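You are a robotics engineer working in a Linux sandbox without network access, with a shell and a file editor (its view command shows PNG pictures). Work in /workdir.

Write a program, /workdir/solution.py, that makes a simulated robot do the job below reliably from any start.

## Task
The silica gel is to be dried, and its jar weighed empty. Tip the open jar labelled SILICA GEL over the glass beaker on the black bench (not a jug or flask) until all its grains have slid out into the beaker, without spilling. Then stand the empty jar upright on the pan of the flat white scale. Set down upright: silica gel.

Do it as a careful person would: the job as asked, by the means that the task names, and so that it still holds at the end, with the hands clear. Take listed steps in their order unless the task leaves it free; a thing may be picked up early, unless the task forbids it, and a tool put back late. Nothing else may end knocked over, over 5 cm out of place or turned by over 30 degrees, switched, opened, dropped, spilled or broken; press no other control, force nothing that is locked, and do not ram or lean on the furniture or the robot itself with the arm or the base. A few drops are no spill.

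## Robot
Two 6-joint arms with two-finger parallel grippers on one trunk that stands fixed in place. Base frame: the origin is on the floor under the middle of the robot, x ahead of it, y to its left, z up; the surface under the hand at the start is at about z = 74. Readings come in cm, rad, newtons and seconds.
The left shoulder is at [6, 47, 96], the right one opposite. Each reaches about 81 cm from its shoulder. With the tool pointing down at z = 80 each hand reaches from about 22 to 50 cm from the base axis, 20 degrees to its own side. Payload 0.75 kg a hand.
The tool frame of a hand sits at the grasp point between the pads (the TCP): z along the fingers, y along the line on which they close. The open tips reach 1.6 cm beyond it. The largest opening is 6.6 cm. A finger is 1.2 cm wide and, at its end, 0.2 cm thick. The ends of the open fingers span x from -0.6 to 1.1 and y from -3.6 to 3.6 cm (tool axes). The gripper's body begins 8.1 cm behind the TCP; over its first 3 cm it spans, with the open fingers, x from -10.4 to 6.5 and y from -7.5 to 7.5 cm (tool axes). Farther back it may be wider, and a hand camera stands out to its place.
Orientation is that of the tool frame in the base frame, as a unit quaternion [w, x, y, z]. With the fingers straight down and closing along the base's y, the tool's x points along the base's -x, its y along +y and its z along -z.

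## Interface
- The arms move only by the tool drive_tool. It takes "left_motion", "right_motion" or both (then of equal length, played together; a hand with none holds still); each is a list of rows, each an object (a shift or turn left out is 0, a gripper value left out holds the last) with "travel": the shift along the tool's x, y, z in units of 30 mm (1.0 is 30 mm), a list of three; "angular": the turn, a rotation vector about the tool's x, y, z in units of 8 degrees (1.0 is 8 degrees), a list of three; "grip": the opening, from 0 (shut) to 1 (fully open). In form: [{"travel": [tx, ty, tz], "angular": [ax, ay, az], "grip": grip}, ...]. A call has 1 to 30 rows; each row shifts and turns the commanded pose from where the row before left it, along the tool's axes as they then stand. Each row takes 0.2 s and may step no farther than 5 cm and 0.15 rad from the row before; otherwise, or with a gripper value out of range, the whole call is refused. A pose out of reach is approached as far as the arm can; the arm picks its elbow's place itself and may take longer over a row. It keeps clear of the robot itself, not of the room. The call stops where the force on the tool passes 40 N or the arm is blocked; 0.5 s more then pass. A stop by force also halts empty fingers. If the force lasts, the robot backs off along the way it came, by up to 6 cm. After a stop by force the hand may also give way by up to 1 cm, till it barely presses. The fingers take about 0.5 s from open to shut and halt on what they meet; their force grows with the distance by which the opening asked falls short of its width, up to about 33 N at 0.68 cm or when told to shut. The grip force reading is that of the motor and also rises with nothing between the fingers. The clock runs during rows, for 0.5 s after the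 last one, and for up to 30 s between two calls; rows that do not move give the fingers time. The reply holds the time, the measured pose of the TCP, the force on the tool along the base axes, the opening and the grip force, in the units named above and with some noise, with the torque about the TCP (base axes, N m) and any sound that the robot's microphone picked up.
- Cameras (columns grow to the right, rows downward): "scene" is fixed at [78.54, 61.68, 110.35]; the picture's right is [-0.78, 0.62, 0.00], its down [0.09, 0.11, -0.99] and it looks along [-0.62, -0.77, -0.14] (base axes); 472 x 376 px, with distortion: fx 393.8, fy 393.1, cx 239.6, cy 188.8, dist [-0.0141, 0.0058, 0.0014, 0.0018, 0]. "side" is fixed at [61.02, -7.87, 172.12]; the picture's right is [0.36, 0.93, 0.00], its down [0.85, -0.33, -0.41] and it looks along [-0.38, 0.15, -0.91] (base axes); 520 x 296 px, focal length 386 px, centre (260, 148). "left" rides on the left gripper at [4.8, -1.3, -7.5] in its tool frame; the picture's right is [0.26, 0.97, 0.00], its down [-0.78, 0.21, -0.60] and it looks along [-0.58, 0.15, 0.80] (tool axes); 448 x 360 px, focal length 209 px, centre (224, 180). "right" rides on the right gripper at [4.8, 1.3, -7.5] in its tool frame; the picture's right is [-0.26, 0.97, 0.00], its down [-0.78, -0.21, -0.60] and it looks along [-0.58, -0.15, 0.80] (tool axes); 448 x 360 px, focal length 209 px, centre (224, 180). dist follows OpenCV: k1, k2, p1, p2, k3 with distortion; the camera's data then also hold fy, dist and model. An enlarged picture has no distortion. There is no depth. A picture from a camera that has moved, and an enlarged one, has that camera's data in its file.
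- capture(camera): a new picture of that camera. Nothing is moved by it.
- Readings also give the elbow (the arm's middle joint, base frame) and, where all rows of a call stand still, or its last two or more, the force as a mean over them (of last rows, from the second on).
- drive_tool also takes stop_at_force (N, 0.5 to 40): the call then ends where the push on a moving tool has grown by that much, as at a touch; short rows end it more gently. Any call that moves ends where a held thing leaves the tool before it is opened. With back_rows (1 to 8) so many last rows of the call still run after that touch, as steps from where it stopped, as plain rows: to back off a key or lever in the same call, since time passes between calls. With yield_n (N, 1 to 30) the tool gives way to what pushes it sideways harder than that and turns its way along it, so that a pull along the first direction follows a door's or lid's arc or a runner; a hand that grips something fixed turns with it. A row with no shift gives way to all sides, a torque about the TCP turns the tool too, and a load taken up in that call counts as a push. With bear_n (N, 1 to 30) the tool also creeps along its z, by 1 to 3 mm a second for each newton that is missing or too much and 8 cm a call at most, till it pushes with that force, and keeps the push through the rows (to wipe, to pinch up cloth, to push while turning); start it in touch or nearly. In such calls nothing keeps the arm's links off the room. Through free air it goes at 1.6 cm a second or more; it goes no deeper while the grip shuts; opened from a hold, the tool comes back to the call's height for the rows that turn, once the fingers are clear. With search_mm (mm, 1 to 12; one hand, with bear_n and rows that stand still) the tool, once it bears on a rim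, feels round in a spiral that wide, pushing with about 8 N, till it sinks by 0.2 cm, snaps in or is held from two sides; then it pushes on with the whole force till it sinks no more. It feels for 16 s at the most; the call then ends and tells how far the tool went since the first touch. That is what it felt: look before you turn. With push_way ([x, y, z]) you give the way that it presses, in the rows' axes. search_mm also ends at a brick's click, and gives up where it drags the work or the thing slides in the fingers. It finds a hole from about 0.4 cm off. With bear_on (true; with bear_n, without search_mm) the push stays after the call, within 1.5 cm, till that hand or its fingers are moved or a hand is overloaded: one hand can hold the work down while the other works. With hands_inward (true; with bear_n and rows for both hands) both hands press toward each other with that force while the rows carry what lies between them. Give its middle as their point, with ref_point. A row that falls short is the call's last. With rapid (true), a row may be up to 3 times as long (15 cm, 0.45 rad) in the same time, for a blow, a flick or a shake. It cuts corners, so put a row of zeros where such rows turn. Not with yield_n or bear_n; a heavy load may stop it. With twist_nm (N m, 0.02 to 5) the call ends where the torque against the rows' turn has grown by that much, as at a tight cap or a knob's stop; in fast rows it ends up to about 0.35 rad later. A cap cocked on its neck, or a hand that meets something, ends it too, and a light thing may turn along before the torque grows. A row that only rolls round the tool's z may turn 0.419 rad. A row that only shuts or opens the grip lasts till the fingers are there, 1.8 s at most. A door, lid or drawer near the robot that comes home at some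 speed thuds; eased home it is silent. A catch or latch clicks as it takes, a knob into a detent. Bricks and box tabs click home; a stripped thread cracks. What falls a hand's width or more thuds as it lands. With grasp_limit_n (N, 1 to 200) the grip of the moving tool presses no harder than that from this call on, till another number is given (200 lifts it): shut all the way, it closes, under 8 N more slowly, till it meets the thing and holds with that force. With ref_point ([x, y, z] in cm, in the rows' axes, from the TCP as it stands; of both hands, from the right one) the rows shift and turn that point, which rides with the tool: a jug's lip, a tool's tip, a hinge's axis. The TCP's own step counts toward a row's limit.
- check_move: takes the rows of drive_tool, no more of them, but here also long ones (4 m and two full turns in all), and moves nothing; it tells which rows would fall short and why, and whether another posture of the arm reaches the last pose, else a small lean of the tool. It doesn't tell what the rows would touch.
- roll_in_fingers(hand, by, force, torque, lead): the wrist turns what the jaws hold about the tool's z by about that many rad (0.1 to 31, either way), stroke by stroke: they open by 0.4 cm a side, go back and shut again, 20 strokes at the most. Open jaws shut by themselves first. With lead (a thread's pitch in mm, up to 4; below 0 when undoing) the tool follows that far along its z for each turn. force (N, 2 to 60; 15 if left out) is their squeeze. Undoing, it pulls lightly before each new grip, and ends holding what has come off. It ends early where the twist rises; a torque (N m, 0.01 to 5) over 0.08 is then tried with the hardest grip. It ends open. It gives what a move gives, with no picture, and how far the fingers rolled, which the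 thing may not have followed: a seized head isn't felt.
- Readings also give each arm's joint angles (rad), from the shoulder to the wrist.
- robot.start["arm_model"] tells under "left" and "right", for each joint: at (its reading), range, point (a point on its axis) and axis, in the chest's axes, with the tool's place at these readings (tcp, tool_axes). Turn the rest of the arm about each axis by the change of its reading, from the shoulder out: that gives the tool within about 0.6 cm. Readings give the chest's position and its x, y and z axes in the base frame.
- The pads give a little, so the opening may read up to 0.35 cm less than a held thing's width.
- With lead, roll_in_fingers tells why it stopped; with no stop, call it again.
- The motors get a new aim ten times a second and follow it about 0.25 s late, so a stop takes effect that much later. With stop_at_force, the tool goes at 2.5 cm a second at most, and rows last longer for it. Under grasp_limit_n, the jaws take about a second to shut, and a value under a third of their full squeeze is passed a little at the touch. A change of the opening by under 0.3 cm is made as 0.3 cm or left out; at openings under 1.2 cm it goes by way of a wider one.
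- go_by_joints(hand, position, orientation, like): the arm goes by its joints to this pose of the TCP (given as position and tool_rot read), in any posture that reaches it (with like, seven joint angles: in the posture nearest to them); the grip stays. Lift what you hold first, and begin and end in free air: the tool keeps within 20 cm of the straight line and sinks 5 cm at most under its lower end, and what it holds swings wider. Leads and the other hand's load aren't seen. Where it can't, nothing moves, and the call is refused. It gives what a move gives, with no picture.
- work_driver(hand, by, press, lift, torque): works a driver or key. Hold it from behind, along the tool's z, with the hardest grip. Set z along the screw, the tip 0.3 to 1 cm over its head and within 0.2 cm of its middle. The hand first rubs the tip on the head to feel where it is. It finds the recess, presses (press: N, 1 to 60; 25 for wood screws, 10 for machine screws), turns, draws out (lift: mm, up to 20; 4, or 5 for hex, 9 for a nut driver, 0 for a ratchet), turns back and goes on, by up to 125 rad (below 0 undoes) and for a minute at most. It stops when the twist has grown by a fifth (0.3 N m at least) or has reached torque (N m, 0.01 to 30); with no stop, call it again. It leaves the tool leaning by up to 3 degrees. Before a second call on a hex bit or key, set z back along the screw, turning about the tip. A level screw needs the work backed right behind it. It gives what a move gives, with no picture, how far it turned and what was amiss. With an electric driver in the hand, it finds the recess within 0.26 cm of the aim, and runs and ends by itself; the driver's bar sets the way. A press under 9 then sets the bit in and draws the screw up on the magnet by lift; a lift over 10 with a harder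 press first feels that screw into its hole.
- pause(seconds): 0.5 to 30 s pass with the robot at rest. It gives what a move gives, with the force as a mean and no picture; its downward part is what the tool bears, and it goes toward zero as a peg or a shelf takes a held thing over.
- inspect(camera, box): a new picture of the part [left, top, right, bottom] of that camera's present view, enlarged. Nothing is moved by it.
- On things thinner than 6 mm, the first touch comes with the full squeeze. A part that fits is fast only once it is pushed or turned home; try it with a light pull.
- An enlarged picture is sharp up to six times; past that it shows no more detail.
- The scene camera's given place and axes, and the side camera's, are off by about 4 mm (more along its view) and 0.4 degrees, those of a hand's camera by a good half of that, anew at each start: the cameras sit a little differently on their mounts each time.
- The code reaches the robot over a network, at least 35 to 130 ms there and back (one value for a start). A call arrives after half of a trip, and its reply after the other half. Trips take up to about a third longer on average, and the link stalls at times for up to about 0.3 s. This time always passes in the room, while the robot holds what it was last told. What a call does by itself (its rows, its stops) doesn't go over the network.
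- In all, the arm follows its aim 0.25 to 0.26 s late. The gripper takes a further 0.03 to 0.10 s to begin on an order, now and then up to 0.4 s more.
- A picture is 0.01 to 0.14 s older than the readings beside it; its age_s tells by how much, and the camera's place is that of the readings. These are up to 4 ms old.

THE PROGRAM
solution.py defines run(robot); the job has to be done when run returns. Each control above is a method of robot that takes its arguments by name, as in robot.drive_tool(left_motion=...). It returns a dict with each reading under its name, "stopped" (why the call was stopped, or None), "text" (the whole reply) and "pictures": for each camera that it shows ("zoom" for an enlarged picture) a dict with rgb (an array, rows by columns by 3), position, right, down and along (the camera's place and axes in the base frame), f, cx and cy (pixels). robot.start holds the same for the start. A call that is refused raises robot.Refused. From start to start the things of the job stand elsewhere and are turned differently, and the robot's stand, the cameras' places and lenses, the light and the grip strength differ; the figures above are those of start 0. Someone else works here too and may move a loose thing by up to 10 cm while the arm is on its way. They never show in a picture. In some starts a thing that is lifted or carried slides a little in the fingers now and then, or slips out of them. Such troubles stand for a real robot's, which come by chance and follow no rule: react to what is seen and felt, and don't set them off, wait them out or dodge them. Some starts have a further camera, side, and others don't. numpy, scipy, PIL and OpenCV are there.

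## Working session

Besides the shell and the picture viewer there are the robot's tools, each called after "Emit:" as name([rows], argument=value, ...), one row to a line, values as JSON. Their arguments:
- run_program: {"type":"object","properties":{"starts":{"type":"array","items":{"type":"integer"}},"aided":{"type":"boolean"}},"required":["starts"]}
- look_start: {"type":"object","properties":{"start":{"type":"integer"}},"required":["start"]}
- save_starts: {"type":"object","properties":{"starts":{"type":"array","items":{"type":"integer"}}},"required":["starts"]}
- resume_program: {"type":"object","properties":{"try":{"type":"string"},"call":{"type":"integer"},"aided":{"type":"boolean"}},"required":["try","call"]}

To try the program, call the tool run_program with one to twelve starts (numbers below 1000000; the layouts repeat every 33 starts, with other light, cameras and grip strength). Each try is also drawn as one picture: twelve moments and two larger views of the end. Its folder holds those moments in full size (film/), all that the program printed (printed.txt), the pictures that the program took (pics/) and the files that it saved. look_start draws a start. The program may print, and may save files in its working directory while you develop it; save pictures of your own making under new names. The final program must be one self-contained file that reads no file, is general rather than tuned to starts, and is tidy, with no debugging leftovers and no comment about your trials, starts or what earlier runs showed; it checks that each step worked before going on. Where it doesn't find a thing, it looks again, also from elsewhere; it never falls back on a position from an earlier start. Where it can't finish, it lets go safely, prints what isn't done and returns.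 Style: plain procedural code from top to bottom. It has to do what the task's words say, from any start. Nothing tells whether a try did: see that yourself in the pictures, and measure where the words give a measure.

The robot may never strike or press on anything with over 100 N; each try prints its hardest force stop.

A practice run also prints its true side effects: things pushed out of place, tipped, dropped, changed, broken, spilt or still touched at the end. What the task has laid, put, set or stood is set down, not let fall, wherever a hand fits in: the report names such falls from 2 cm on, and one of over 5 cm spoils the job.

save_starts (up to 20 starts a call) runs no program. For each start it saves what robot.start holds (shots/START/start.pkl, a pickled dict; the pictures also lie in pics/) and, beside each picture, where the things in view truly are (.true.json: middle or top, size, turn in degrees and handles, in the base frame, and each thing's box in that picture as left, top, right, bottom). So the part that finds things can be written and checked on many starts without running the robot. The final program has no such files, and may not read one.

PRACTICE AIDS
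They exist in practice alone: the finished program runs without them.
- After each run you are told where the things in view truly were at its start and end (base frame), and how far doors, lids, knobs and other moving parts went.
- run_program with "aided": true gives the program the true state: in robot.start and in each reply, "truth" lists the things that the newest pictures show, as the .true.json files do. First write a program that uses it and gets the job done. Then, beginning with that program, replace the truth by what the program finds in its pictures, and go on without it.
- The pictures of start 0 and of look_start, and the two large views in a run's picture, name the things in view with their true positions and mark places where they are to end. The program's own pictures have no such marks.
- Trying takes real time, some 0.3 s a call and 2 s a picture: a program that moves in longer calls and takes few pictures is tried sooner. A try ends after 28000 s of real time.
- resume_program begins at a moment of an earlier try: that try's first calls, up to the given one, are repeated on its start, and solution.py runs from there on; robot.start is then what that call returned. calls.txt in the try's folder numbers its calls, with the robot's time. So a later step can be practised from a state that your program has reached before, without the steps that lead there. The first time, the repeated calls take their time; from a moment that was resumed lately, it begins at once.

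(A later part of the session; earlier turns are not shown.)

Emit:
run_program(starts=[1,2,8,10,16,23,27,28,31,7,11,14], aided=true)

```text
start 1: the program ran to its end; ended at 104 s after 149 calls; force stops 0; side effects: none; picture: runs/014_start1/film.png
truly, at the start (base frame, cm): silica gel jar middle [43.0, 4.1, 78.6], turned 105.0 degrees; lab beaker middle [45.7, 13.7, 78.7], turned -103.0 degrees; bench scale pan top [32.3, -17.0, 75.8], turned -90.0 degrees; bench scale middle [30.5, -17.0, 74.9], turned -90.0 degrees; bench scale tare button middle [21.9, -22.5, 75.9], slid to -0.0 (shut 0.0, open 0.2); soapy water tray middle [47.8, -20.0, 76.1], turned -90.0 degrees; lab thermometer middle [21.0, 30.0, 74.5], turned -90.0 degrees; slit foam collar middle [66.5, -18.7, 90.7]; foam pad middle [66.2, -18.4, 88.2]
truly, at the end (base frame, cm): silica gel jar middle [31.6, -16.7, 80.4], turned 121.0 degrees; lab beaker middle [45.7, 13.7, 78.7], turned -103.0 degrees; bench scale pan top [32.3, -17.0, 75.8], turned -90.0 degrees; front organiser lid middle [59.7, 47.7, 89.6], turned to -0.0 degrees (shut 0.0, open 100.0); measuring jug middle [54.0, -45.0, 81.2], turned -70.0 degrees; bench scale tare button middle [21.9, -22.5, 75.9], slid to -0.0 (shut 0.0, open 0.2); lab thermometer middle [21.0, 30.0, 74.5], turned -90.0 degrees; lid middle [49.0, 56.0, 82.9], turned -90.0 degrees; bench scale middle [30.5, -17.0, 74.9], turned -90.0 degrees; soapy water tray middle [47.8, -20.0, 76.1], turned -90.0 degrees; second organiser lid middle [65.4, 47.7, 89.6], turned to -0.0 degrees (shut 0.0, open 100.0); slit foam collar middle [66.5, -18.7, 90.7]; silica sand jar middle [49.0, 56.0, 78.6], turned -90.0 degrees; foam pad middle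 [66.2, -18.4, 88.2]; ultrasonic cleaner lid middle [66.2, -19.6, 86.7], turned to -0.0 degrees (shut 0.0, open 100.0); marker pen middle [55.5, 22.5, 74.9], turned -82.0 degrees
truly, parts that move: bench scale tare button slides from 0 (shut) to 2 (open) mm: -0 at the start, -0 to -0 on the way, -0 at the end; front organiser lid turns from 0 (shut) to 100 (open) degrees: -0 at the start, -0 to -0 on the way, -0 at the end; second organiser lid turns from 0 (shut) to 100 (open) degrees: -0 at the start, -0 to -0 on the way, -0 at the end; ultrasonic cleaner lid turns from 0 (shut) to 100 (open) degrees: -0 at the start, -0 to -0 on the way, -0 at the end; ultrasonic cleaner start key slides from 0 (shut) to 2 (open) mm: -0 at the start, -0 to -0 on the way, -0 at the end; spare valve knob turns from 0 (shut) to 180 (open) degrees: -0 at the start, -0 to -0 on the way, -0 at the end
done

start 2: the program ran to its end; ended at 117 s after 151 calls; force stops 0; side effects: none; picture: runs/014_start2/film.png
truly, at the start (base frame, cm): silica gel jar middle [45.1, -1.2, 78.6], turned -72.0 degrees; lab beaker middle [44.6, 10.1, 78.7], turned -161.0 degrees; bench scale pan top [32.3, -17.0, 75.8], turned -90.0 degrees; bench scale middle [30.5, -17.0, 74.9], turned -90.0 degrees; bench scale tare button middle [21.9, -22.5, 75.9], slid to -0.0 (shut 0.0, open 0.2); lab thermometer middle [21.0, 30.0, 74.5], turned -90.0 degrees; soapy water tray middle [47.8, -20.0, 76.1], turned -90.0 degrees; slit foam collar middle [66.5, -18.7, 90.7]; foam pad middle [66.2, -18.4, 88.2]; ultrasonic cleaner lid middle [66.2, -19.6, 86.7], turned to -0.0 degrees (shut 0.0, open 100.0); marker pen middle [55.5, 22.5, 74.9], turned -82.0 degrees
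truly, at the end (base frame, cm): silica gel jar middle [32.4, -16.2, 80.4], turned -23.0 degrees; lab beaker middle [44.6, 10.1, 78.7], turned -161.0 degrees; bench scale pan top [32.3, -17.0, 75.8], turned -90.0 degrees; front organiser lid middle [59.7, 47.7, 89.6], turned to -0.0 degrees (shut 0.0, open 100.0); measuring jug middle [54.0, -45.0, 81.2], turned -70.0 degrees; bench scale tare button middle [21.9, -22.5, 75.9], slid to -0.0 (shut 0.0, open 0.2); lab thermometer middle [21.0, 30.0, 74.5], turned -90.0 degrees; lid middle [49.0, 56.0, 82.9], turned -90.0 degrees; bench scale middle [30.5, -17.0, 74.9], turned -90.0 degrees; water jug middle [28.5, -64.5, 84.5], turned -140.0 degrees; soapy water tray middle [47.8, -20.0, 76.1], turned -90.0 degrees; second organiser lid middle [65.4, 47.7, 89.6], turned to -0.0 degrees (shut 0.0, open 100.0); silica sand jar middle [49.0, 56.0, 78.6], turned -90.0 degrees; slit foam collar middle [66.5, -18.7, 90.7]; foam pad middle [66.2, -18.4, 88.2]; ultrasonic cleaner lid middle [66.2, -19.6, 86.7], turned to -0.0 degrees (shut 0.0, open 100.0)
truly, parts that move: bench scale tare button slides from 0 (shut) to 2 (open) mm: -0 at the start, -0 to -0 on the way, -0 at the end; ultrasonic cleaner lid turns from 0 (shut) to 100 (open) degrees: -0 at the start, -0 to -0 on the way, -0 at the end; front organiser lid turns from 0 (shut) to 100 (open) degrees: -0 at the start, -0 to -0 on the way, -0 at the end; second organiser lid turns from 0 (shut) to 100 (open) degrees: -0 at the start, -0 to -0 on the way, -0 at the end; ultrasonic cleaner start key slides from 0 (shut) to 2 (open) mm: -0 at the start, -0 to -0 on the way, -0 at the end; spare valve knob turns from 0 (shut) to 180 (open) degrees: -0 at the start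, -0 to -0 on the way, -0 at the end
done

start 8: the program ran to its end; ended at 107 s after 152 calls; force stops 0; side effects: none; picture: runs/014_start8/film.png
truly, at the start (base frame, cm): silica gel jar middle [43.2, -8.2, 78.6], turned 121.0 degrees; lab beaker middle [45.7, 2.5, 78.7], turned -157.0 degrees; bench scale pan top [32.3, -22.0, 75.8], turned -90.0 degrees; bench scale middle [30.5, -22.0, 74.9], turned -90.0 degrees; bench scale tare button middle [21.9, -27.5, 75.9], slid to -0.0 (shut 0.0, open 0.2); soapy water tray middle [47.8, -25.0, 76.1], turned -90.0 degrees; lab thermometer middle [21.0, 25.0, 74.5], turned -90.0 degrees; slit foam collar middle [66.5, -23.7, 90.7]; foam pad middle [66.2, -23.4, 88.2]; ultrasonic cleaner lid middle [66.2, -24.6, 86.7], turned to -0.0 degrees (shut 0.0, open 100.0); ultrasonic cleaner start key middle [65.4, -14.3, 81.5], slid to -0.0 (shut 0.0, open 0.2); marker pen middle [55.5, 17.5, 74.9], turned -82.0 degrees
truly, at the end (base frame, cm): silica gel jar middle [32.2, -22.3, 80.4], turned -170.0 degrees; lab beaker middle [45.7, 2.5, 78.7], turned -157.0 degrees; bench scale pan top [32.3, -22.0, 75.8], turned -90.0 degrees; front organiser lid middle [59.7, 42.7, 89.6], turned to -0.0 degrees (shut 0.0, open 100.0); bench scale tare button middle [21.9, -27.5, 75.9], slid to -0.0 (shut 0.0, open 0.2); lid middle [49.0, 51.0, 82.9], turned -90.0 degrees; bench scale middle [30.5, -22.0, 74.9], turned -90.0 degrees; soapy water tray middle [47.8, -25.0, 76.1], turned -90.0 degrees; measuring jug middle [54.0, -50.0, 81.2], turned -70.0 degrees; slit foam collar middle [66.5, -23.7, 90.7]; lab thermometer middle [21.0, 25.0, 74.5], turned -90.0 degrees; second organiser lid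 middle [65.4, 42.7, 89.6], turned to -0.0 degrees (shut 0.0, open 100.0); foam pad middle [66.2, -23.4, 88.2]; silica sand jar middle [49.0, 51.0, 78.6], turned -90.0 degrees; ultrasonic cleaner lid middle [66.2, -24.6, 86.7], turned to -0.0 degrees (shut 0.0, open 100.0); water jug middle [28.5, -69.5, 84.5], turned -140.0 degrees
truly, parts that move: bench scale tare button slides from 0 (shut) to 2 (open) mm: -0 at the start, -0 to -0 on the way, -0 at the end; ultrasonic cleaner lid turns from 0 (shut) to 100 (open) degrees: -0 at the start, -0 to -0 on the way, -0 at the end; ultrasonic cleaner start key slides from 0 (shut) to 2 (open) mm: -0 at the start, -0 to -0 on the way, -0 at the end; front organiser lid turns from 0 (shut) to 100 (open) degrees: -0 at the start, -0 to -0 on the way, -0 at the end; second organiser lid turns from 0 (shut) to 100 (open) degrees: -0 at the start, -0 to -0 on the way, -0 at the end; third organiser lid turns from 0 (shut) to 100 (open) degrees: -0 at the start, -0 to -0 on the way, -0 at the end; spare valve knob turns from 0 (shut) to 180 (open) degrees: -0 at the start, -0 to -0 on the way, -0 at the end
done

start 10: the program ran to its end; ended at 187 s after 260 calls; force stops 2, the hardest at 40 N; side effects: none; picture: runs/014_start10/film.png
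truly, at the start (base frame, cm): silica gel jar middle [53.6, -9.2, 78.6], turned 88.0 degrees; lab beaker middle [50.6, 5.1, 78.7], turned 90.0 degrees; bench scale pan top [37.3, -22.0, 75.8], turned -90.0 degrees; bench scale middle [35.5, -22.0, 74.9], turned -90.0 degrees; bench scale tare button middle [26.9, -27.5, 75.9], slid to -0.0 (shut 0.0, open 0.2); soapy water tray middle [52.8, -25.0, 76.1], turned -90.0 degrees; slit foam collar middle [71.5, -23.6, 90.7]; foam pad middle [71.2, -23.4, 88.2]; ultrasonic cleaner lid middle [71.2, -24.6, 86.7], turned to -0.0 degrees (shut 0.0, open 100.0); lab thermometer middle [26.0, 25.0, 74.5], turned -90.0 degrees; measuring jug middle [59.0, -50.0, 81.2], turned -70.0 degrees; ultrasonic cleaner start key middle [70.4, -14.3, 81.5], slid to -0.0 (shut 0.0, open 0.2); ultrasonic cleaner middle [72.1, -24.4, 80.2], turned -91.0 degrees
truly, at the end (base frame, cm): silica gel jar middle [37.5, -21.1, 80.4], turned 139.0 degrees; lab beaker middle [50.6, 5.1, 78.7], turned 90.0 degrees; bench scale pan top [37.3, -22.0, 75.8], turned -90.0 degrees; bench scale tare button middle [26.9, -27.5, 75.9], slid to -0.0 (shut 0.0, open 0.2); bench scale middle [35.5, -22.0, 74.9], turned -90.0 degrees; lab thermometer middle [26.0, 25.0, 74.5], turned -90.0 degrees; lid middle [54.0, 51.0, 82.9], turned -90.0 degrees; front organiser lid middle [64.7, 42.7, 89.6], turned to -0.0 degrees (shut 0.0, open 100.0); soapy water tray middle [52.8, -25.0, 76.1], turned -90.0 degrees; silica sand jar middle [54.0, 51.0, 78.6], turned -90.0 degrees; measuring jug middle [59.0, -50.0, 81.2], turned -70.0 degrees; second organiser lid middle [70.4, 42.7, 89.6], turned to -0.0 degrees (shut 0.0, open 100.0); water jug middle [33.5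, -69.5, 84.5], turned -140.0 degrees; slit foam collar middle [71.5, -23.6, 90.7]
truly, parts that move: bench scale tare button slides from 0 (shut) to 2 (open) mm: -0 at the start, -0 to -0 on the way, -0 at the end; ultrasonic cleaner lid turns from 0 (shut) to 100 (open) degrees: -0 at the start, -0 to -0 on the way, -0 at the end; ultrasonic cleaner start key slides from 0 (shut) to 2 (open) mm: -0 at the start, -0 to -0 on the way, -0 at the end; front organiser lid turns from 0 (shut) to 100 (open) degrees: -0 at the start, -0 to -0 on the way, -0 at the end; second organiser lid turns from 0 (shut) to 100 (open) degrees: -0 at the start, -0 to -0 on the way, -0 at the end; spare valve knob turns from 0 (shut) to 180 (open) degrees: -0 at the start, -0 to -0 on the way, -0 at the end
done

start 16: the program ran to its end; ended at 139 s after 198 calls; force stops 1, the hardest at 40 N; side effects: none; picture: runs/014_start16/film.png
truly, at the start (base frame, cm): silica gel jar middle [50.1, 2.5, 78.6], turned -149.0 degrees; lab beaker middle [51.0, 13.1, 78.7], turned -8.0 degrees; bench scale pan top [32.3, -12.0, 75.8], turned -90.0 degrees; bench scale tare button middle [21.9, -17.5, 75.9], slid to -0.0 (shut 0.0, open 0.2); bench scale middle [30.5, -12.0, 74.9], turned -90.0 degrees; soapy water tray middle [47.8, -15.0, 76.1], turned -90.0 degrees; lab thermometer middle [21.0, 35.0, 74.5], turned -90.0 degrees; slit foam collar middle [66.5, -13.6, 90.7]; foam pad middle [66.2, -13.4, 88.2]; ultrasonic cleaner lid middle [66.2, -14.6, 86.7], turned to -0.0 degrees (shut 0.0, open 100.0)
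truly, at the end (base frame, cm): silica gel jar middle [32.7, -11.6, 80.4], turned -95.0 degrees; lab beaker middle [51.0, 13.1, 78.7], turned -8.0 degrees; bench scale pan top [32.3, -12.0, 75.8], turned -90.0 degrees; measuring jug middle [54.0, -40.0, 81.2], turned -70.0 degrees; water jug middle [28.5, -59.5, 84.5], turned -140.0 degrees; lab thermometer middle [21.0, 35.0, 74.5], turned -90.0 degrees; front organiser lid middle [59.7, 52.7, 89.6], turned to -0.0 degrees (shut 0.0, open 100.0); bench scale tare button middle [21.9, -17.5, 75.9], slid to -0.0 (shut 0.0, open 0.2); bench scale middle [30.5, -12.0, 74.9], turned -90.0 degrees; lid middle [49.0, 61.0, 82.9], turned -90.0 degrees; soapy water tray middle [47.8, -15.0, 76.1], turned -90.0 degrees; marker pen middle [55.5, 27.5, 74.9], turned -82.0 degrees; second organiser lid middle [65.4, 52.7, 89.6], turned to -0.0 degrees (shut 0.0, open 100.0); slit foam collar middle [66.5, -13.6, 90.7]; foam pad middle [66.2, -13.4, 88.2]; ultrasonic cleaner lid middle [66.2, -14.6, 86.7], turned to -0.0 degrees (shut 0.0, open 100.0)
truly, parts that move: bench scale tare button slides from 0 (shut) to 2 (open) mm: -0 at the start, -0 to -0 on the way, -0 at the end; ultrasonic cleaner lid turns from 0 (shut) to 100 (open) degrees: -0 at the start, -0 to -0 on the way, -0 at the end; front organiser lid turns from 0 (shut) to 100 (open) degrees: -0 at the start, -0 to -0 on the way, -0 at the end; second organiser lid turns from 0 (shut) to 100 (open) degrees: -0 at the start, -0 to -0 on the way, -0 at the end; ultrasonic cleaner start key slides from 0 (shut) to 2 (open) mm: -0 at the start, -0 to -0 on the way, -0 at the end; spare valve knob turns from 0 (shut) to 180 (open) degrees: -0 at the start, -0 to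 -0 on the way, -0 at the end
The jar has slipped out of the fingers.
done

start 23: the program ran to its end; ended at 235 s after 365 calls; force stops 0; side effects: beaker a was pushed out of place; picture: runs/014_start23/film.png
truly, at the start (base frame, cm): silica gel jar middle [46.7, 6.6, 78.6], turned 147.0 degrees; lab beaker middle [44.7, 17.5, 78.7], turned -35.0 degrees; bench scale pan top [32.3, -17.0, 75.8], turned -90.0 degrees; bench scale middle [30.5, -17.0, 74.9], turned -90.0 degrees; bench scale tare button middle [21.9, -22.5, 75.9], slid to -0.0 (shut 0.0, open 0.2); lab thermometer middle [21.0, 30.0, 74.5], turned -90.0 degrees; soapy water tray middle [47.8, -20.0, 76.1], turned -90.0 degrees; slit foam collar middle [66.5, -18.7, 90.7]; foam pad middle [66.2, -18.4, 88.2]
truly, at the end (base frame, cm): silica gel jar middle [32.5, -16.3, 80.4], turned 168.0 degrees; lab beaker middle [48.8, 12.8, 78.7], turned -7.0 degrees; bench scale pan top [32.3, -17.0, 75.8], turned -90.0 degrees; front organiser lid middle [59.7, 47.7, 89.6], turned to -0.0 degrees (shut 0.0, open 100.0); measuring jug middle [54.0, -45.0, 81.2], turned -70.0 degrees; bench scale tare button middle [21.9, -22.5, 75.9], slid to -0.0 (shut 0.0, open 0.2); lab thermometer middle [21.0, 30.0, 74.5], turned -90.0 degrees; lid middle [49.0, 56.0, 82.9], turned -90.0 degrees; centring ring middle [59.7, 37.3, 83.2], turned 70.0 degrees; bench scale middle [30.5, -17.0, 74.9], turned -90.0 degrees; centring ring middle [59.5, 42.5, 83.2], turned 30.0 degrees; water jug middle [28.5, -64.5, 84.5], turned -140.0 degrees; soapy water tray middle [47.8, -20.0, 76.1], turned -90.0 degrees; second organiser lid middle [65.4, 47.7, 89.6], turned to -0.0 degrees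 (shut 0.0, open 100.0); slit foam collar middle [66.5, -18.7, 90.7]; silica sand jar middle [49.0, 56.0, 78.6], turned -90.0 degrees
truly, parts that move: bench scale tare button slides from 0 (shut) to 2 (open) mm: -0 at the start, -0 to -0 on the way, -0 at the end; front organiser lid turns from 0 (shut) to 100 (open) degrees: -0 at the start, -0 to -0 on the way, -0 at the end; second organiser lid turns from 0 (shut) to 100 (open) degrees: -0 at the start, -0 to -0 on the way, -0 at the end; ultrasonic cleaner start key slides from 0 (shut) to 2 (open) mm: -0 at the start, -0 to -0 on the way, -0 at the end; ultrasonic cleaner lid turns from 0 (shut) to 100 (open) degrees: -0 at the start, -0 to -0 on the way, -0 at the end; spare valve knob turns from 0 (shut) to 180 (open) degrees: -0 at the start, -0 to -0 on the way, -0 at the end; flange clamp jaw turns from 0 (shut) to 110 (open) degrees: -0 at the start, -0 to -0 on the way, -0 at the end
done

start 27: the program ran to its end; ended at 135 s after 206 calls; force stops 0; side effects: none; picture: runs/014_start27/film.png
truly, at the start (base frame, cm): silica gel jar middle [44.2, -2.6, 78.6], turned 51.0 degrees; lab beaker middle [45.0, 8.4, 78.7], turned -97.0 degrees; bench scale pan top [32.3, -17.0, 75.8], turned -90.0 degrees; bench scale middle [30.5, -17.0, 74.9], turned -90.0 degrees; bench scale tare button middle [21.9, -22.5, 75.9], slid to -0.0 (shut 0.0, open 0.2); lab thermometer middle [21.0, 30.0, 74.5], turned -90.0 degrees; soapy water tray middle [47.8, -20.0, 76.1], turned -90.0 degrees; slit foam collar middle [66.5, -18.7, 90.7]; foam pad middle [66.2, -18.4, 88.2]; ultrasonic cleaner lid middle [66.2, -19.6, 86.7], turned to -0.0 degrees (shut 0.0, open 100.0)
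truly, at the end (base frame, cm): silica gel jar middle [32.5, -16.2, 80.4], turned 13.0 degrees; lab beaker middle [45.0, 8.4, 78.7], turned -97.0 degrees; bench scale pan top [32.3, -17.0, 75.8], turned -90.0 degrees; front organiser lid middle [59.7, 47.7, 89.6], turned to -0.0 degrees (shut 0.0, open 100.0); measuring jug middle [54.0, -45.0, 81.2], turned -70.0 degrees; bench scale tare button middle [21.9, -22.5, 75.9], slid to -0.0 (shut 0.0, open 0.2); lab thermometer middle [21.0, 30.0, 74.5], turned -90.0 degrees; lid middle [49.0, 56.0, 82.9], turned -90.0 degrees; bench scale middle [30.5, -17.0, 74.9], turned -90.0 degrees; soapy water tray middle [47.8, -20.0, 76.1], turned -90.0 degrees; water jug middle [28.5, -64.5, 84.5], turned -140.0 degrees; second organiser lid middle [65.4, 47.7, 89.6], turned to -0.0 degrees (shut 0.0, open 100.0); slit foam collar middle [66.5, -18.7, 90.7]; silica sand jar middle [49.0, 56.0, 78.6], turned -90.0 degrees; foam pad middle [66.2, -18.4, 88.2]; ultrasonic cleaner lid middle [66.2, -19.6, 86.7], turned to -0.0 degrees (shut 0.0, open 100.0)
truly, parts that move: bench scale tare button slides from 0 (shut) to 2 (open) mm: -0 at the start, -0 to -0 on the way, -0 at the end; ultrasonic cleaner lid turns from 0 (shut) to 100 (open) degrees: -0 at the start, -0 to -0 on the way, -0 at the end; front organiser lid turns from 0 (shut) to 100 (open) degrees: -0 at the start, -0 to -0 on the way, -0 at the end; second organiser lid turns from 0 (shut) to 100 (open) degrees: -0 at the start, -0 to -0 on the way, -0 at the end; ultrasonic cleaner start key slides from 0 (shut) to 2 (open) mm: -0 at the start, -0 to -0 on the way, -0 at the end; spare valve knob turns from 0 (shut) to 180 (open) degrees: -0 at the start, -0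 to -0 on the way, -0 at the end
The jar has slipped out of the fingers.
done

start 28: the program ran to its end; ended at 118 s after 154 calls; force stops 0; side effects: none; picture: runs/014_start28/film.png
truly, at the start (base frame, cm): silica gel jar middle [49.2, -9.1, 78.6], turned 158.0 degrees; lab beaker middle [43.7, 2.2, 78.7], turned 93.0 degrees; bench scale pan top [32.3, -22.0, 75.8], turned -90.0 degrees; bench scale tare button middle [21.9, -27.5, 75.9], slid to -0.0 (shut 0.0, open 0.2); bench scale middle [30.5, -22.0, 74.9], turned -90.0 degrees; lab thermometer middle [21.0, 25.0, 74.5], turned -90.0 degrees; soapy water tray middle [47.8, -25.0, 76.1], turned -90.0 degrees
truly, at the end (base frame, cm): silica gel jar middle [32.8, -21.0, 80.4], turned -174.0 degrees; lab beaker middle [43.7, 2.2, 78.7], turned 93.0 degrees; bench scale pan top [32.3, -22.0, 75.8], turned -90.0 degrees; front organiser lid middle [59.7, 42.7, 89.6], turned to -0.0 degrees (shut 0.0, open 100.0); lid middle [49.0, 51.0, 82.9], turned -90.0 degrees; bench scale tare button middle [21.9, -27.5, 75.9], slid to -0.0 (shut 0.0, open 0.2); bench scale middle [30.5, -22.0, 74.9], turned -90.0 degrees; soapy water tray middle [47.8, -25.0, 76.1], turned -90.0 degrees; measuring jug middle [54.0, -50.0, 81.2], turned -70.0 degrees; lab thermometer middle [21.0, 25.0, 74.5], turned -90.0 degrees; second organiser lid middle [65.4, 42.7, 89.6], turned to -0.0 degrees (shut 0.0, open 100.0); slit foam collar middle [66.5, -23.7, 90.7]; silica sand jar middle [49.0, 51.0, 78.6], turned -90.0 degrees; foam pad middle [66.2, -23.4, 88.2]; ultrasonic cleaner lid middle [66.2, -24.6, 86.7], turned to -0.0 degrees (shut 0.0, open 100.0); third organiser lid middle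 [71.1, 42.7, 89.6], turned to -0.0 degrees (shut 0.0, open 100.0)
truly, parts that move: bench scale tare button slides from 0 (shut) to 2 (open) mm: -0 at the start, -0 to -0 on the way, -0 at the end; front organiser lid turns from 0 (shut) to 100 (open) degrees: -0 at the start, -0 to -0 on the way, -0 at the end; second organiser lid turns from 0 (shut) to 100 (open) degrees: -0 at the start, -0 to -0 on the way, -0 at the end; third organiser lid turns from 0 (shut) to 100 (open) degrees: -0 at the start, -0 to -0 on the way, -0 at the end; ultrasonic cleaner lid turns from 0 (shut) to 100 (open) degrees: -0 at the start, -0 to -0 on the way, -0 at the end; ultrasonic cleaner start key slides from 0 (shut) to 2 (open) mm: -0 at the start, -0 to -0 on the way, -0 at the end; spare valve knob turns from 0 (shut) to 180 (open) degrees: -0 at the start, -0 to -0 on the way, -0 at the end
done

start 31: the program ran to its end; ended at 390 s after 530 calls; force stops 0; side effects: none; picture: runs/014_start31/film.png
truly, at the start (base frame, cm): silica gel jar middle [44.2, -0.2, 78.6], turned 96.0 degrees; lab beaker middle [46.8, 8.8, 78.7], turned 175.0 degrees; bench scale pan top [32.3, -17.0, 75.8], turned -90.0 degrees; bench scale middle [30.5, -17.0, 74.9], turned -90.0 degrees; bench scale tare button middle [21.9, -22.5, 75.9], slid to -0.0 (shut 0.0, open 0.2); soapy water tray middle [47.8, -20.0, 76.1], turned -90.0 degrees; slit foam collar middle [66.5, -18.7, 90.7]; lab thermometer middle [21.0, 30.0, 74.5], turned -90.0 degrees; foam pad middle [66.2, -18.4, 88.2]; ultrasonic cleaner lid middle [66.2, -19.6, 86.7], turned to -0.0 degrees (shut 0.0, open 100.0); ultrasonic cleaner start key middle [65.4, -9.3, 81.5], slid to -0.0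 (shut 0.0, open 0.2)
truly, at the end (base frame, cm): silica gel jar middle [32.8, -16.4, 80.4], turned -135.0 degrees; lab beaker middle [46.8, 8.9, 78.7], turned 175.0 degrees; bench scale pan top [32.3, -17.0, 75.8], turned -90.0 degrees; front organiser lid middle [59.7, 47.7, 89.6], turned to -0.0 degrees (shut 0.0, open 100.0); bench scale tare button middle [21.9, -22.5, 75.9], slid to -0.0 (shut 0.0, open 0.2); measuring jug middle [54.0, -45.0, 81.2], turned -70.0 degrees; lab thermometer middle [21.0, 30.0, 74.5], turned -90.0 degrees; lid middle [49.0, 56.0, 82.9], turned -90.0 degrees; bench scale middle [30.5, -17.0, 74.9], turned -90.0 degrees; water jug middle [28.5, -64.5, 84.5], turned -140.0 degrees; soapy water tray middle [47.8, -20.0, 76.1], turned -90.0 degrees; second organiser lid middle [65.4, 47.7, 89.6], turned to -0.0 degrees (shut 0.0, open 100.0); silica sand jar middle [49.0, 56.0, 78.6], turned -90.0 degrees; slit foam collar middle [66.5, -18.7, 90.7]; foam pad middle [66.2, -18.4, 88.2]; ultrasonic cleaner lid middle [66.2, -19.6, 86.7], turned to -0.0 degrees (shut 0.0, open 100.0)
truly, parts that move: bench scale tare button slides from 0 (shut) to 2 (open) mm: -0 at the start, -0 to -0 on the way, -0 at the end; ultrasonic cleaner lid turns from 0 (shut) to 100 (open) degrees: -0 at the start, -0 to -0 on the way, -0 at the end; ultrasonic cleaner start key slides from 0 (shut) to 2 (open) mm: -0 at the start, -0 to -0 on the way, -0 at the end; front organiser lid turns from 0 (shut) to 100 (open) degrees: -0 at the start, -0 to -0 on the way, -0 at the end; second organiser lid turns from 0 (shut) to 100 (open) degrees: -0 at the start, -0 to -0 on the way, -0 at the end; spare valve knob turns from 0 (shut) to 180 (open) degrees: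 -0 at the start, -0 to -0 on the way, -0 at the end
The jar has slipped out of the fingers.
done

start 7: the program ran to its end; ended at 399 s after 519 calls; force stops 0; side effects: none; picture: runs/014_start7/film.png
truly, at the start (base frame, cm): silica gel jar middle [52.2, -8.3, 78.6], turned 87.0 degrees; lab beaker middle [48.9, 28.4, 78.7], turned 3.0 degrees; bench scale pan top [37.3, -17.0, 75.8], turned -90.0 degrees; bench scale tare button middle [26.9, -22.5, 75.9], slid to -0.0 (shut 0.0, open 0.2); bench scale middle [35.5, -17.0, 74.9], turned -90.0 degrees; lab thermometer middle [26.0, 30.0, 74.5], turned -90.0 degrees; soapy water tray middle [52.8, -20.0, 76.1], turned -90.0 degrees
truly, at the end (base frame, cm): silica gel jar middle [52.9, -6.1, 78.6], turned 132.0 degrees; lab beaker middle [48.9, 28.4, 78.7], turned 3.0 degrees; bench scale pan top [37.3, -17.0, 75.8], turned -90.0 degrees; ultrasonic cleaner start key middle [70.4, -9.3, 81.5], slid to -0.0 (shut 0.0, open 0.2); soapy water tray middle [52.8, -20.0, 76.1], turned -90.0 degrees; slit foam collar middle [71.5, -18.7, 90.7]; bench scale middle [35.5, -17.0, 74.9], turned -90.0 degrees; foam pad middle [71.2, -18.4, 88.2]; ultrasonic cleaner lid middle [71.2, -19.6, 86.7], turned to -0.0 degrees (shut 0.0, open 100.0); spare lead plug middle [73.4, -5.8, 74.8], turned -90.0 degrees; method sheet middle [73.4, 5.4, 74.0], its own corners [[60.7, 14.7, 74.0], [60.5, -3.5, 74.0], [86.2, -3.9, 74.0], [86.4, 14.3, 74.0]], 100% lying open; ultrasonic cleaner middle [72.1, -19.4, 80.2], turned -92.0 degrees; marker pen middle [60.5, 22.5, 74.9], turned -82.0 degrees; bench scale tare button middle [26.9, -22.5, 75.9], slid to -0.0 (shut 0.0, open 0.2); steel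 ferrule middle [80.5, 4.7, 74.4], turned -90.0 degrees; spare valve knob middle [80.3, 13.2, 75.5], turned to -0.0 degrees (shut 0.0, open 180.0)
truly, parts that move: bench scale tare button slides from 0 (shut) to 2 (open) mm: -0 at the start, -0 to -0 on the way, -0 at the end; front organiser lid turns from 0 (shut) to 100 (open) degrees: -0 at the start, -0 to -0 on the way, -0 at the end; second organiser lid turns from 0 (shut) to 100 (open) degrees: -0 at the start, -0 to -0 on the way, -0 at the end; third organiser lid turns from 0 (shut) to 100 (open) degrees: -0 at the start, -0 to -0 on the way, -0 at the end; ultrasonic cleaner start key slides from 0 (shut) to 2 (open) mm: -0 at the start, -0 to -0 on the way, -0 at the end; ultrasonic cleaner lid turns from 0 (shut) to 100 (open) degrees: -0 at the start, -0 to -0 on the way, -0 at the end; spare valve knob turns from 0 (shut) to 180 (open) degrees: -0 at the start, -0 to -0 on the way, -0 at the end
The jar has slipped out of the fingers.
The jar has slipped out of the fingers.
Not done.

start 11: the program ran to its end; ended at 104 s after 149 calls; force stops 0; side effects: none; picture: runs/014_start11/film.png
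truly, at the start (base frame, cm): silica gel jar middle [51.2, -7.3, 78.6], turned -85.0 degrees; lab beaker middle [51.6, 26.6, 78.7], turned -46.0 degrees; bench scale pan top [37.3, -17.0, 75.8], turned -90.0 degrees; bench scale tare button middle [26.9, -22.5, 75.9], slid to -0.0 (shut 0.0, open 0.2); bench scale middle [35.5, -17.0, 74.9], turned -90.0 degrees; lab thermometer middle [26.0, 30.0, 74.5], turned -90.0 degrees
truly, at the end (base frame, cm): silica gel jar middle [37.1, -17.3, 80.4], turned -83.0 degrees; lab beaker middle [51.6, 26.6, 78.7], turned -46.0 degrees; bench scale pan top [37.3, -17.0, 75.8], turned -90.0 degrees; bench scale tare button middle [26.9, -22.5, 75.9], slid to -0.0 (shut 0.0, open 0.2); lab thermometer middle [26.0, 30.0, 74.5], turned -90.0 degrees; bench scale middle [35.5, -17.0, 74.9], turned -90.0 degrees; measuring jug middle [59.0, -45.0, 81.2], turned -70.0 degrees; front organiser lid middle [64.7, 47.7, 89.6], turned to -0.0 degrees (shut 0.0, open 100.0); lid middle [54.0, 56.0, 82.9], turned -90.0 degrees; soapy water tray middle [52.8, -20.0, 76.1], turned -90.0 degrees
truly, parts that move: bench scale tare button slides from 0 (shut) to 2 (open) mm: -0 at the start, -0 to -0 on the way, -0 at the end; front organiser lid turns from 0 (shut) to 100 (open) degrees: -0 at the start, -0 to -0 on the way, -0 at the end; second organiser lid turns from 0 (shut) to 100 (open) degrees: -0 at the start, -0 to -0 on the way, -0 at the end; third organiser lid turns from 0 (shut) to 100 (open) degrees: -0 at the start, -0 to -0 on the way, -0 at the end; ultrasonic cleaner lid turns from 0 (shut) to 100 (open) degrees: -0 at the start, -0 to -0 on the way, -0 at the end; spare valve knob turns from 0 (shut) to 180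 (open) degrees: -0 at the start, -0 to -0 on the way, -0 at the end; ultrasonic cleaner start key slides from 0 (shut) to 2 (open) mm: -0 at the start, -0 to -0 on the way, -0 at the end; rear organiser lid turns from 0 (shut) to 100 (open) degrees: -0 at the start, -0 to -0 on the way, -0 at the end
done

start 14: the program ran to its end; ended at 127 s after 174 calls; force stops 0; side effects: none; picture: runs/014_start14/film.png
truly, at the start (base frame, cm): silica gel jar middle [48.2, -11.8, 78.6], turned -110.0 degrees; lab beaker middle [43.1, 23.9, 78.7], turned 99.0 degrees; bench scale pan top [32.3, -22.0, 75.8], turned -90.0 degrees; bench scale middle [30.5, -22.0, 74.9], turned -90.0 degrees; bench scale tare button middle [21.9, -27.5, 75.9], slid to -0.0 (shut 0.0, open 0.2); lab thermometer middle [21.0, 25.0, 74.5], turned -90.0 degrees; soapy water tray middle [47.8, -25.0, 76.1], turned -90.0 degrees; marker pen middle [55.5, 17.5, 74.9], turned -82.0 degrees; slit foam collar middle [66.5, -23.7, 90.7]
truly, at the end (base frame, cm): silica gel jar middle [31.5, -21.3, 80.4], turned -119.0 degrees; lab beaker middle [43.1, 23.9, 78.7], turned 99.0 degrees; bench scale pan top [32.3, -22.0, 75.8], turned -90.0 degrees; front organiser lid middle [59.7, 42.7, 89.6], turned to -0.0 degrees (shut 0.0, open 100.0); lid middle [49.0, 51.0, 82.9], turned -90.0 degrees; bench scale tare button middle [21.9, -27.5, 75.9], slid to -0.0 (shut 0.0, open 0.2); bench scale middle [30.5, -22.0, 74.9], turned -90.0 degrees; lab thermometer middle [21.0, 25.0, 74.5], turned -90.0 degrees; measuring jug middle [54.0, -50.0, 81.2], turned -70.0 degrees; soapy water tray middle [47.8, -25.0, 76.1], turned -90.0 degrees; second organiser lid middle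 [65.4, 42.7, 89.6], turned to -0.0 degrees (shut 0.0, open 100.0); silica sand jar middle [49.0, 51.0, 78.6], turned -90.0 degrees; slit foam collar middle [66.5, -23.7, 90.7]; foam pad middle [66.2, -23.4, 88.2]; ultrasonic cleaner lid middle [66.2, -24.6, 86.7], turned to -0.0 degrees (shut 0.0, open 100.0); third organiser lid middle [71.1, 42.7, 89.6], turned to -0.0 degrees (shut 0.0, open 100.0)
truly, parts that move: bench scale tare button slides from 0 (shut) to 2 (open) mm: -0 at the start, -0 to -0 on the way, -0 at the end; front organiser lid turns from 0 (shut) to 100 (open) degrees: -0 at the start, -0 to -0 on the way, -0 at the end; second organiser lid turns from 0 (shut) to 100 (open) degrees: -0 at the start, -0 to -0 on the way, -0 at the end; third organiser lid turns from 0 (shut) to 100 (open) degrees: -0 at the start, -0 to -0 on the way, -0 at the end; ultrasonic cleaner lid turns from 0 (shut) to 100 (open) degrees: -0 at the start, -0 to -0 on the way, -0 at the end; ultrasonic cleaner start key slides from 0 (shut) to 2 (open) mm: -0 at the start, -0 to -0 on the way, -0 at the end; spare valve knob turns from 0 (shut) to 180 (open) degrees: -0 at the start, -0 to -0 on the way, -0 at the end; rear organiser lid turns from 0 (shut) to 100 (open) degrees: -0 at the start, -0 to -0 on the way, -0 at the end
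done
```

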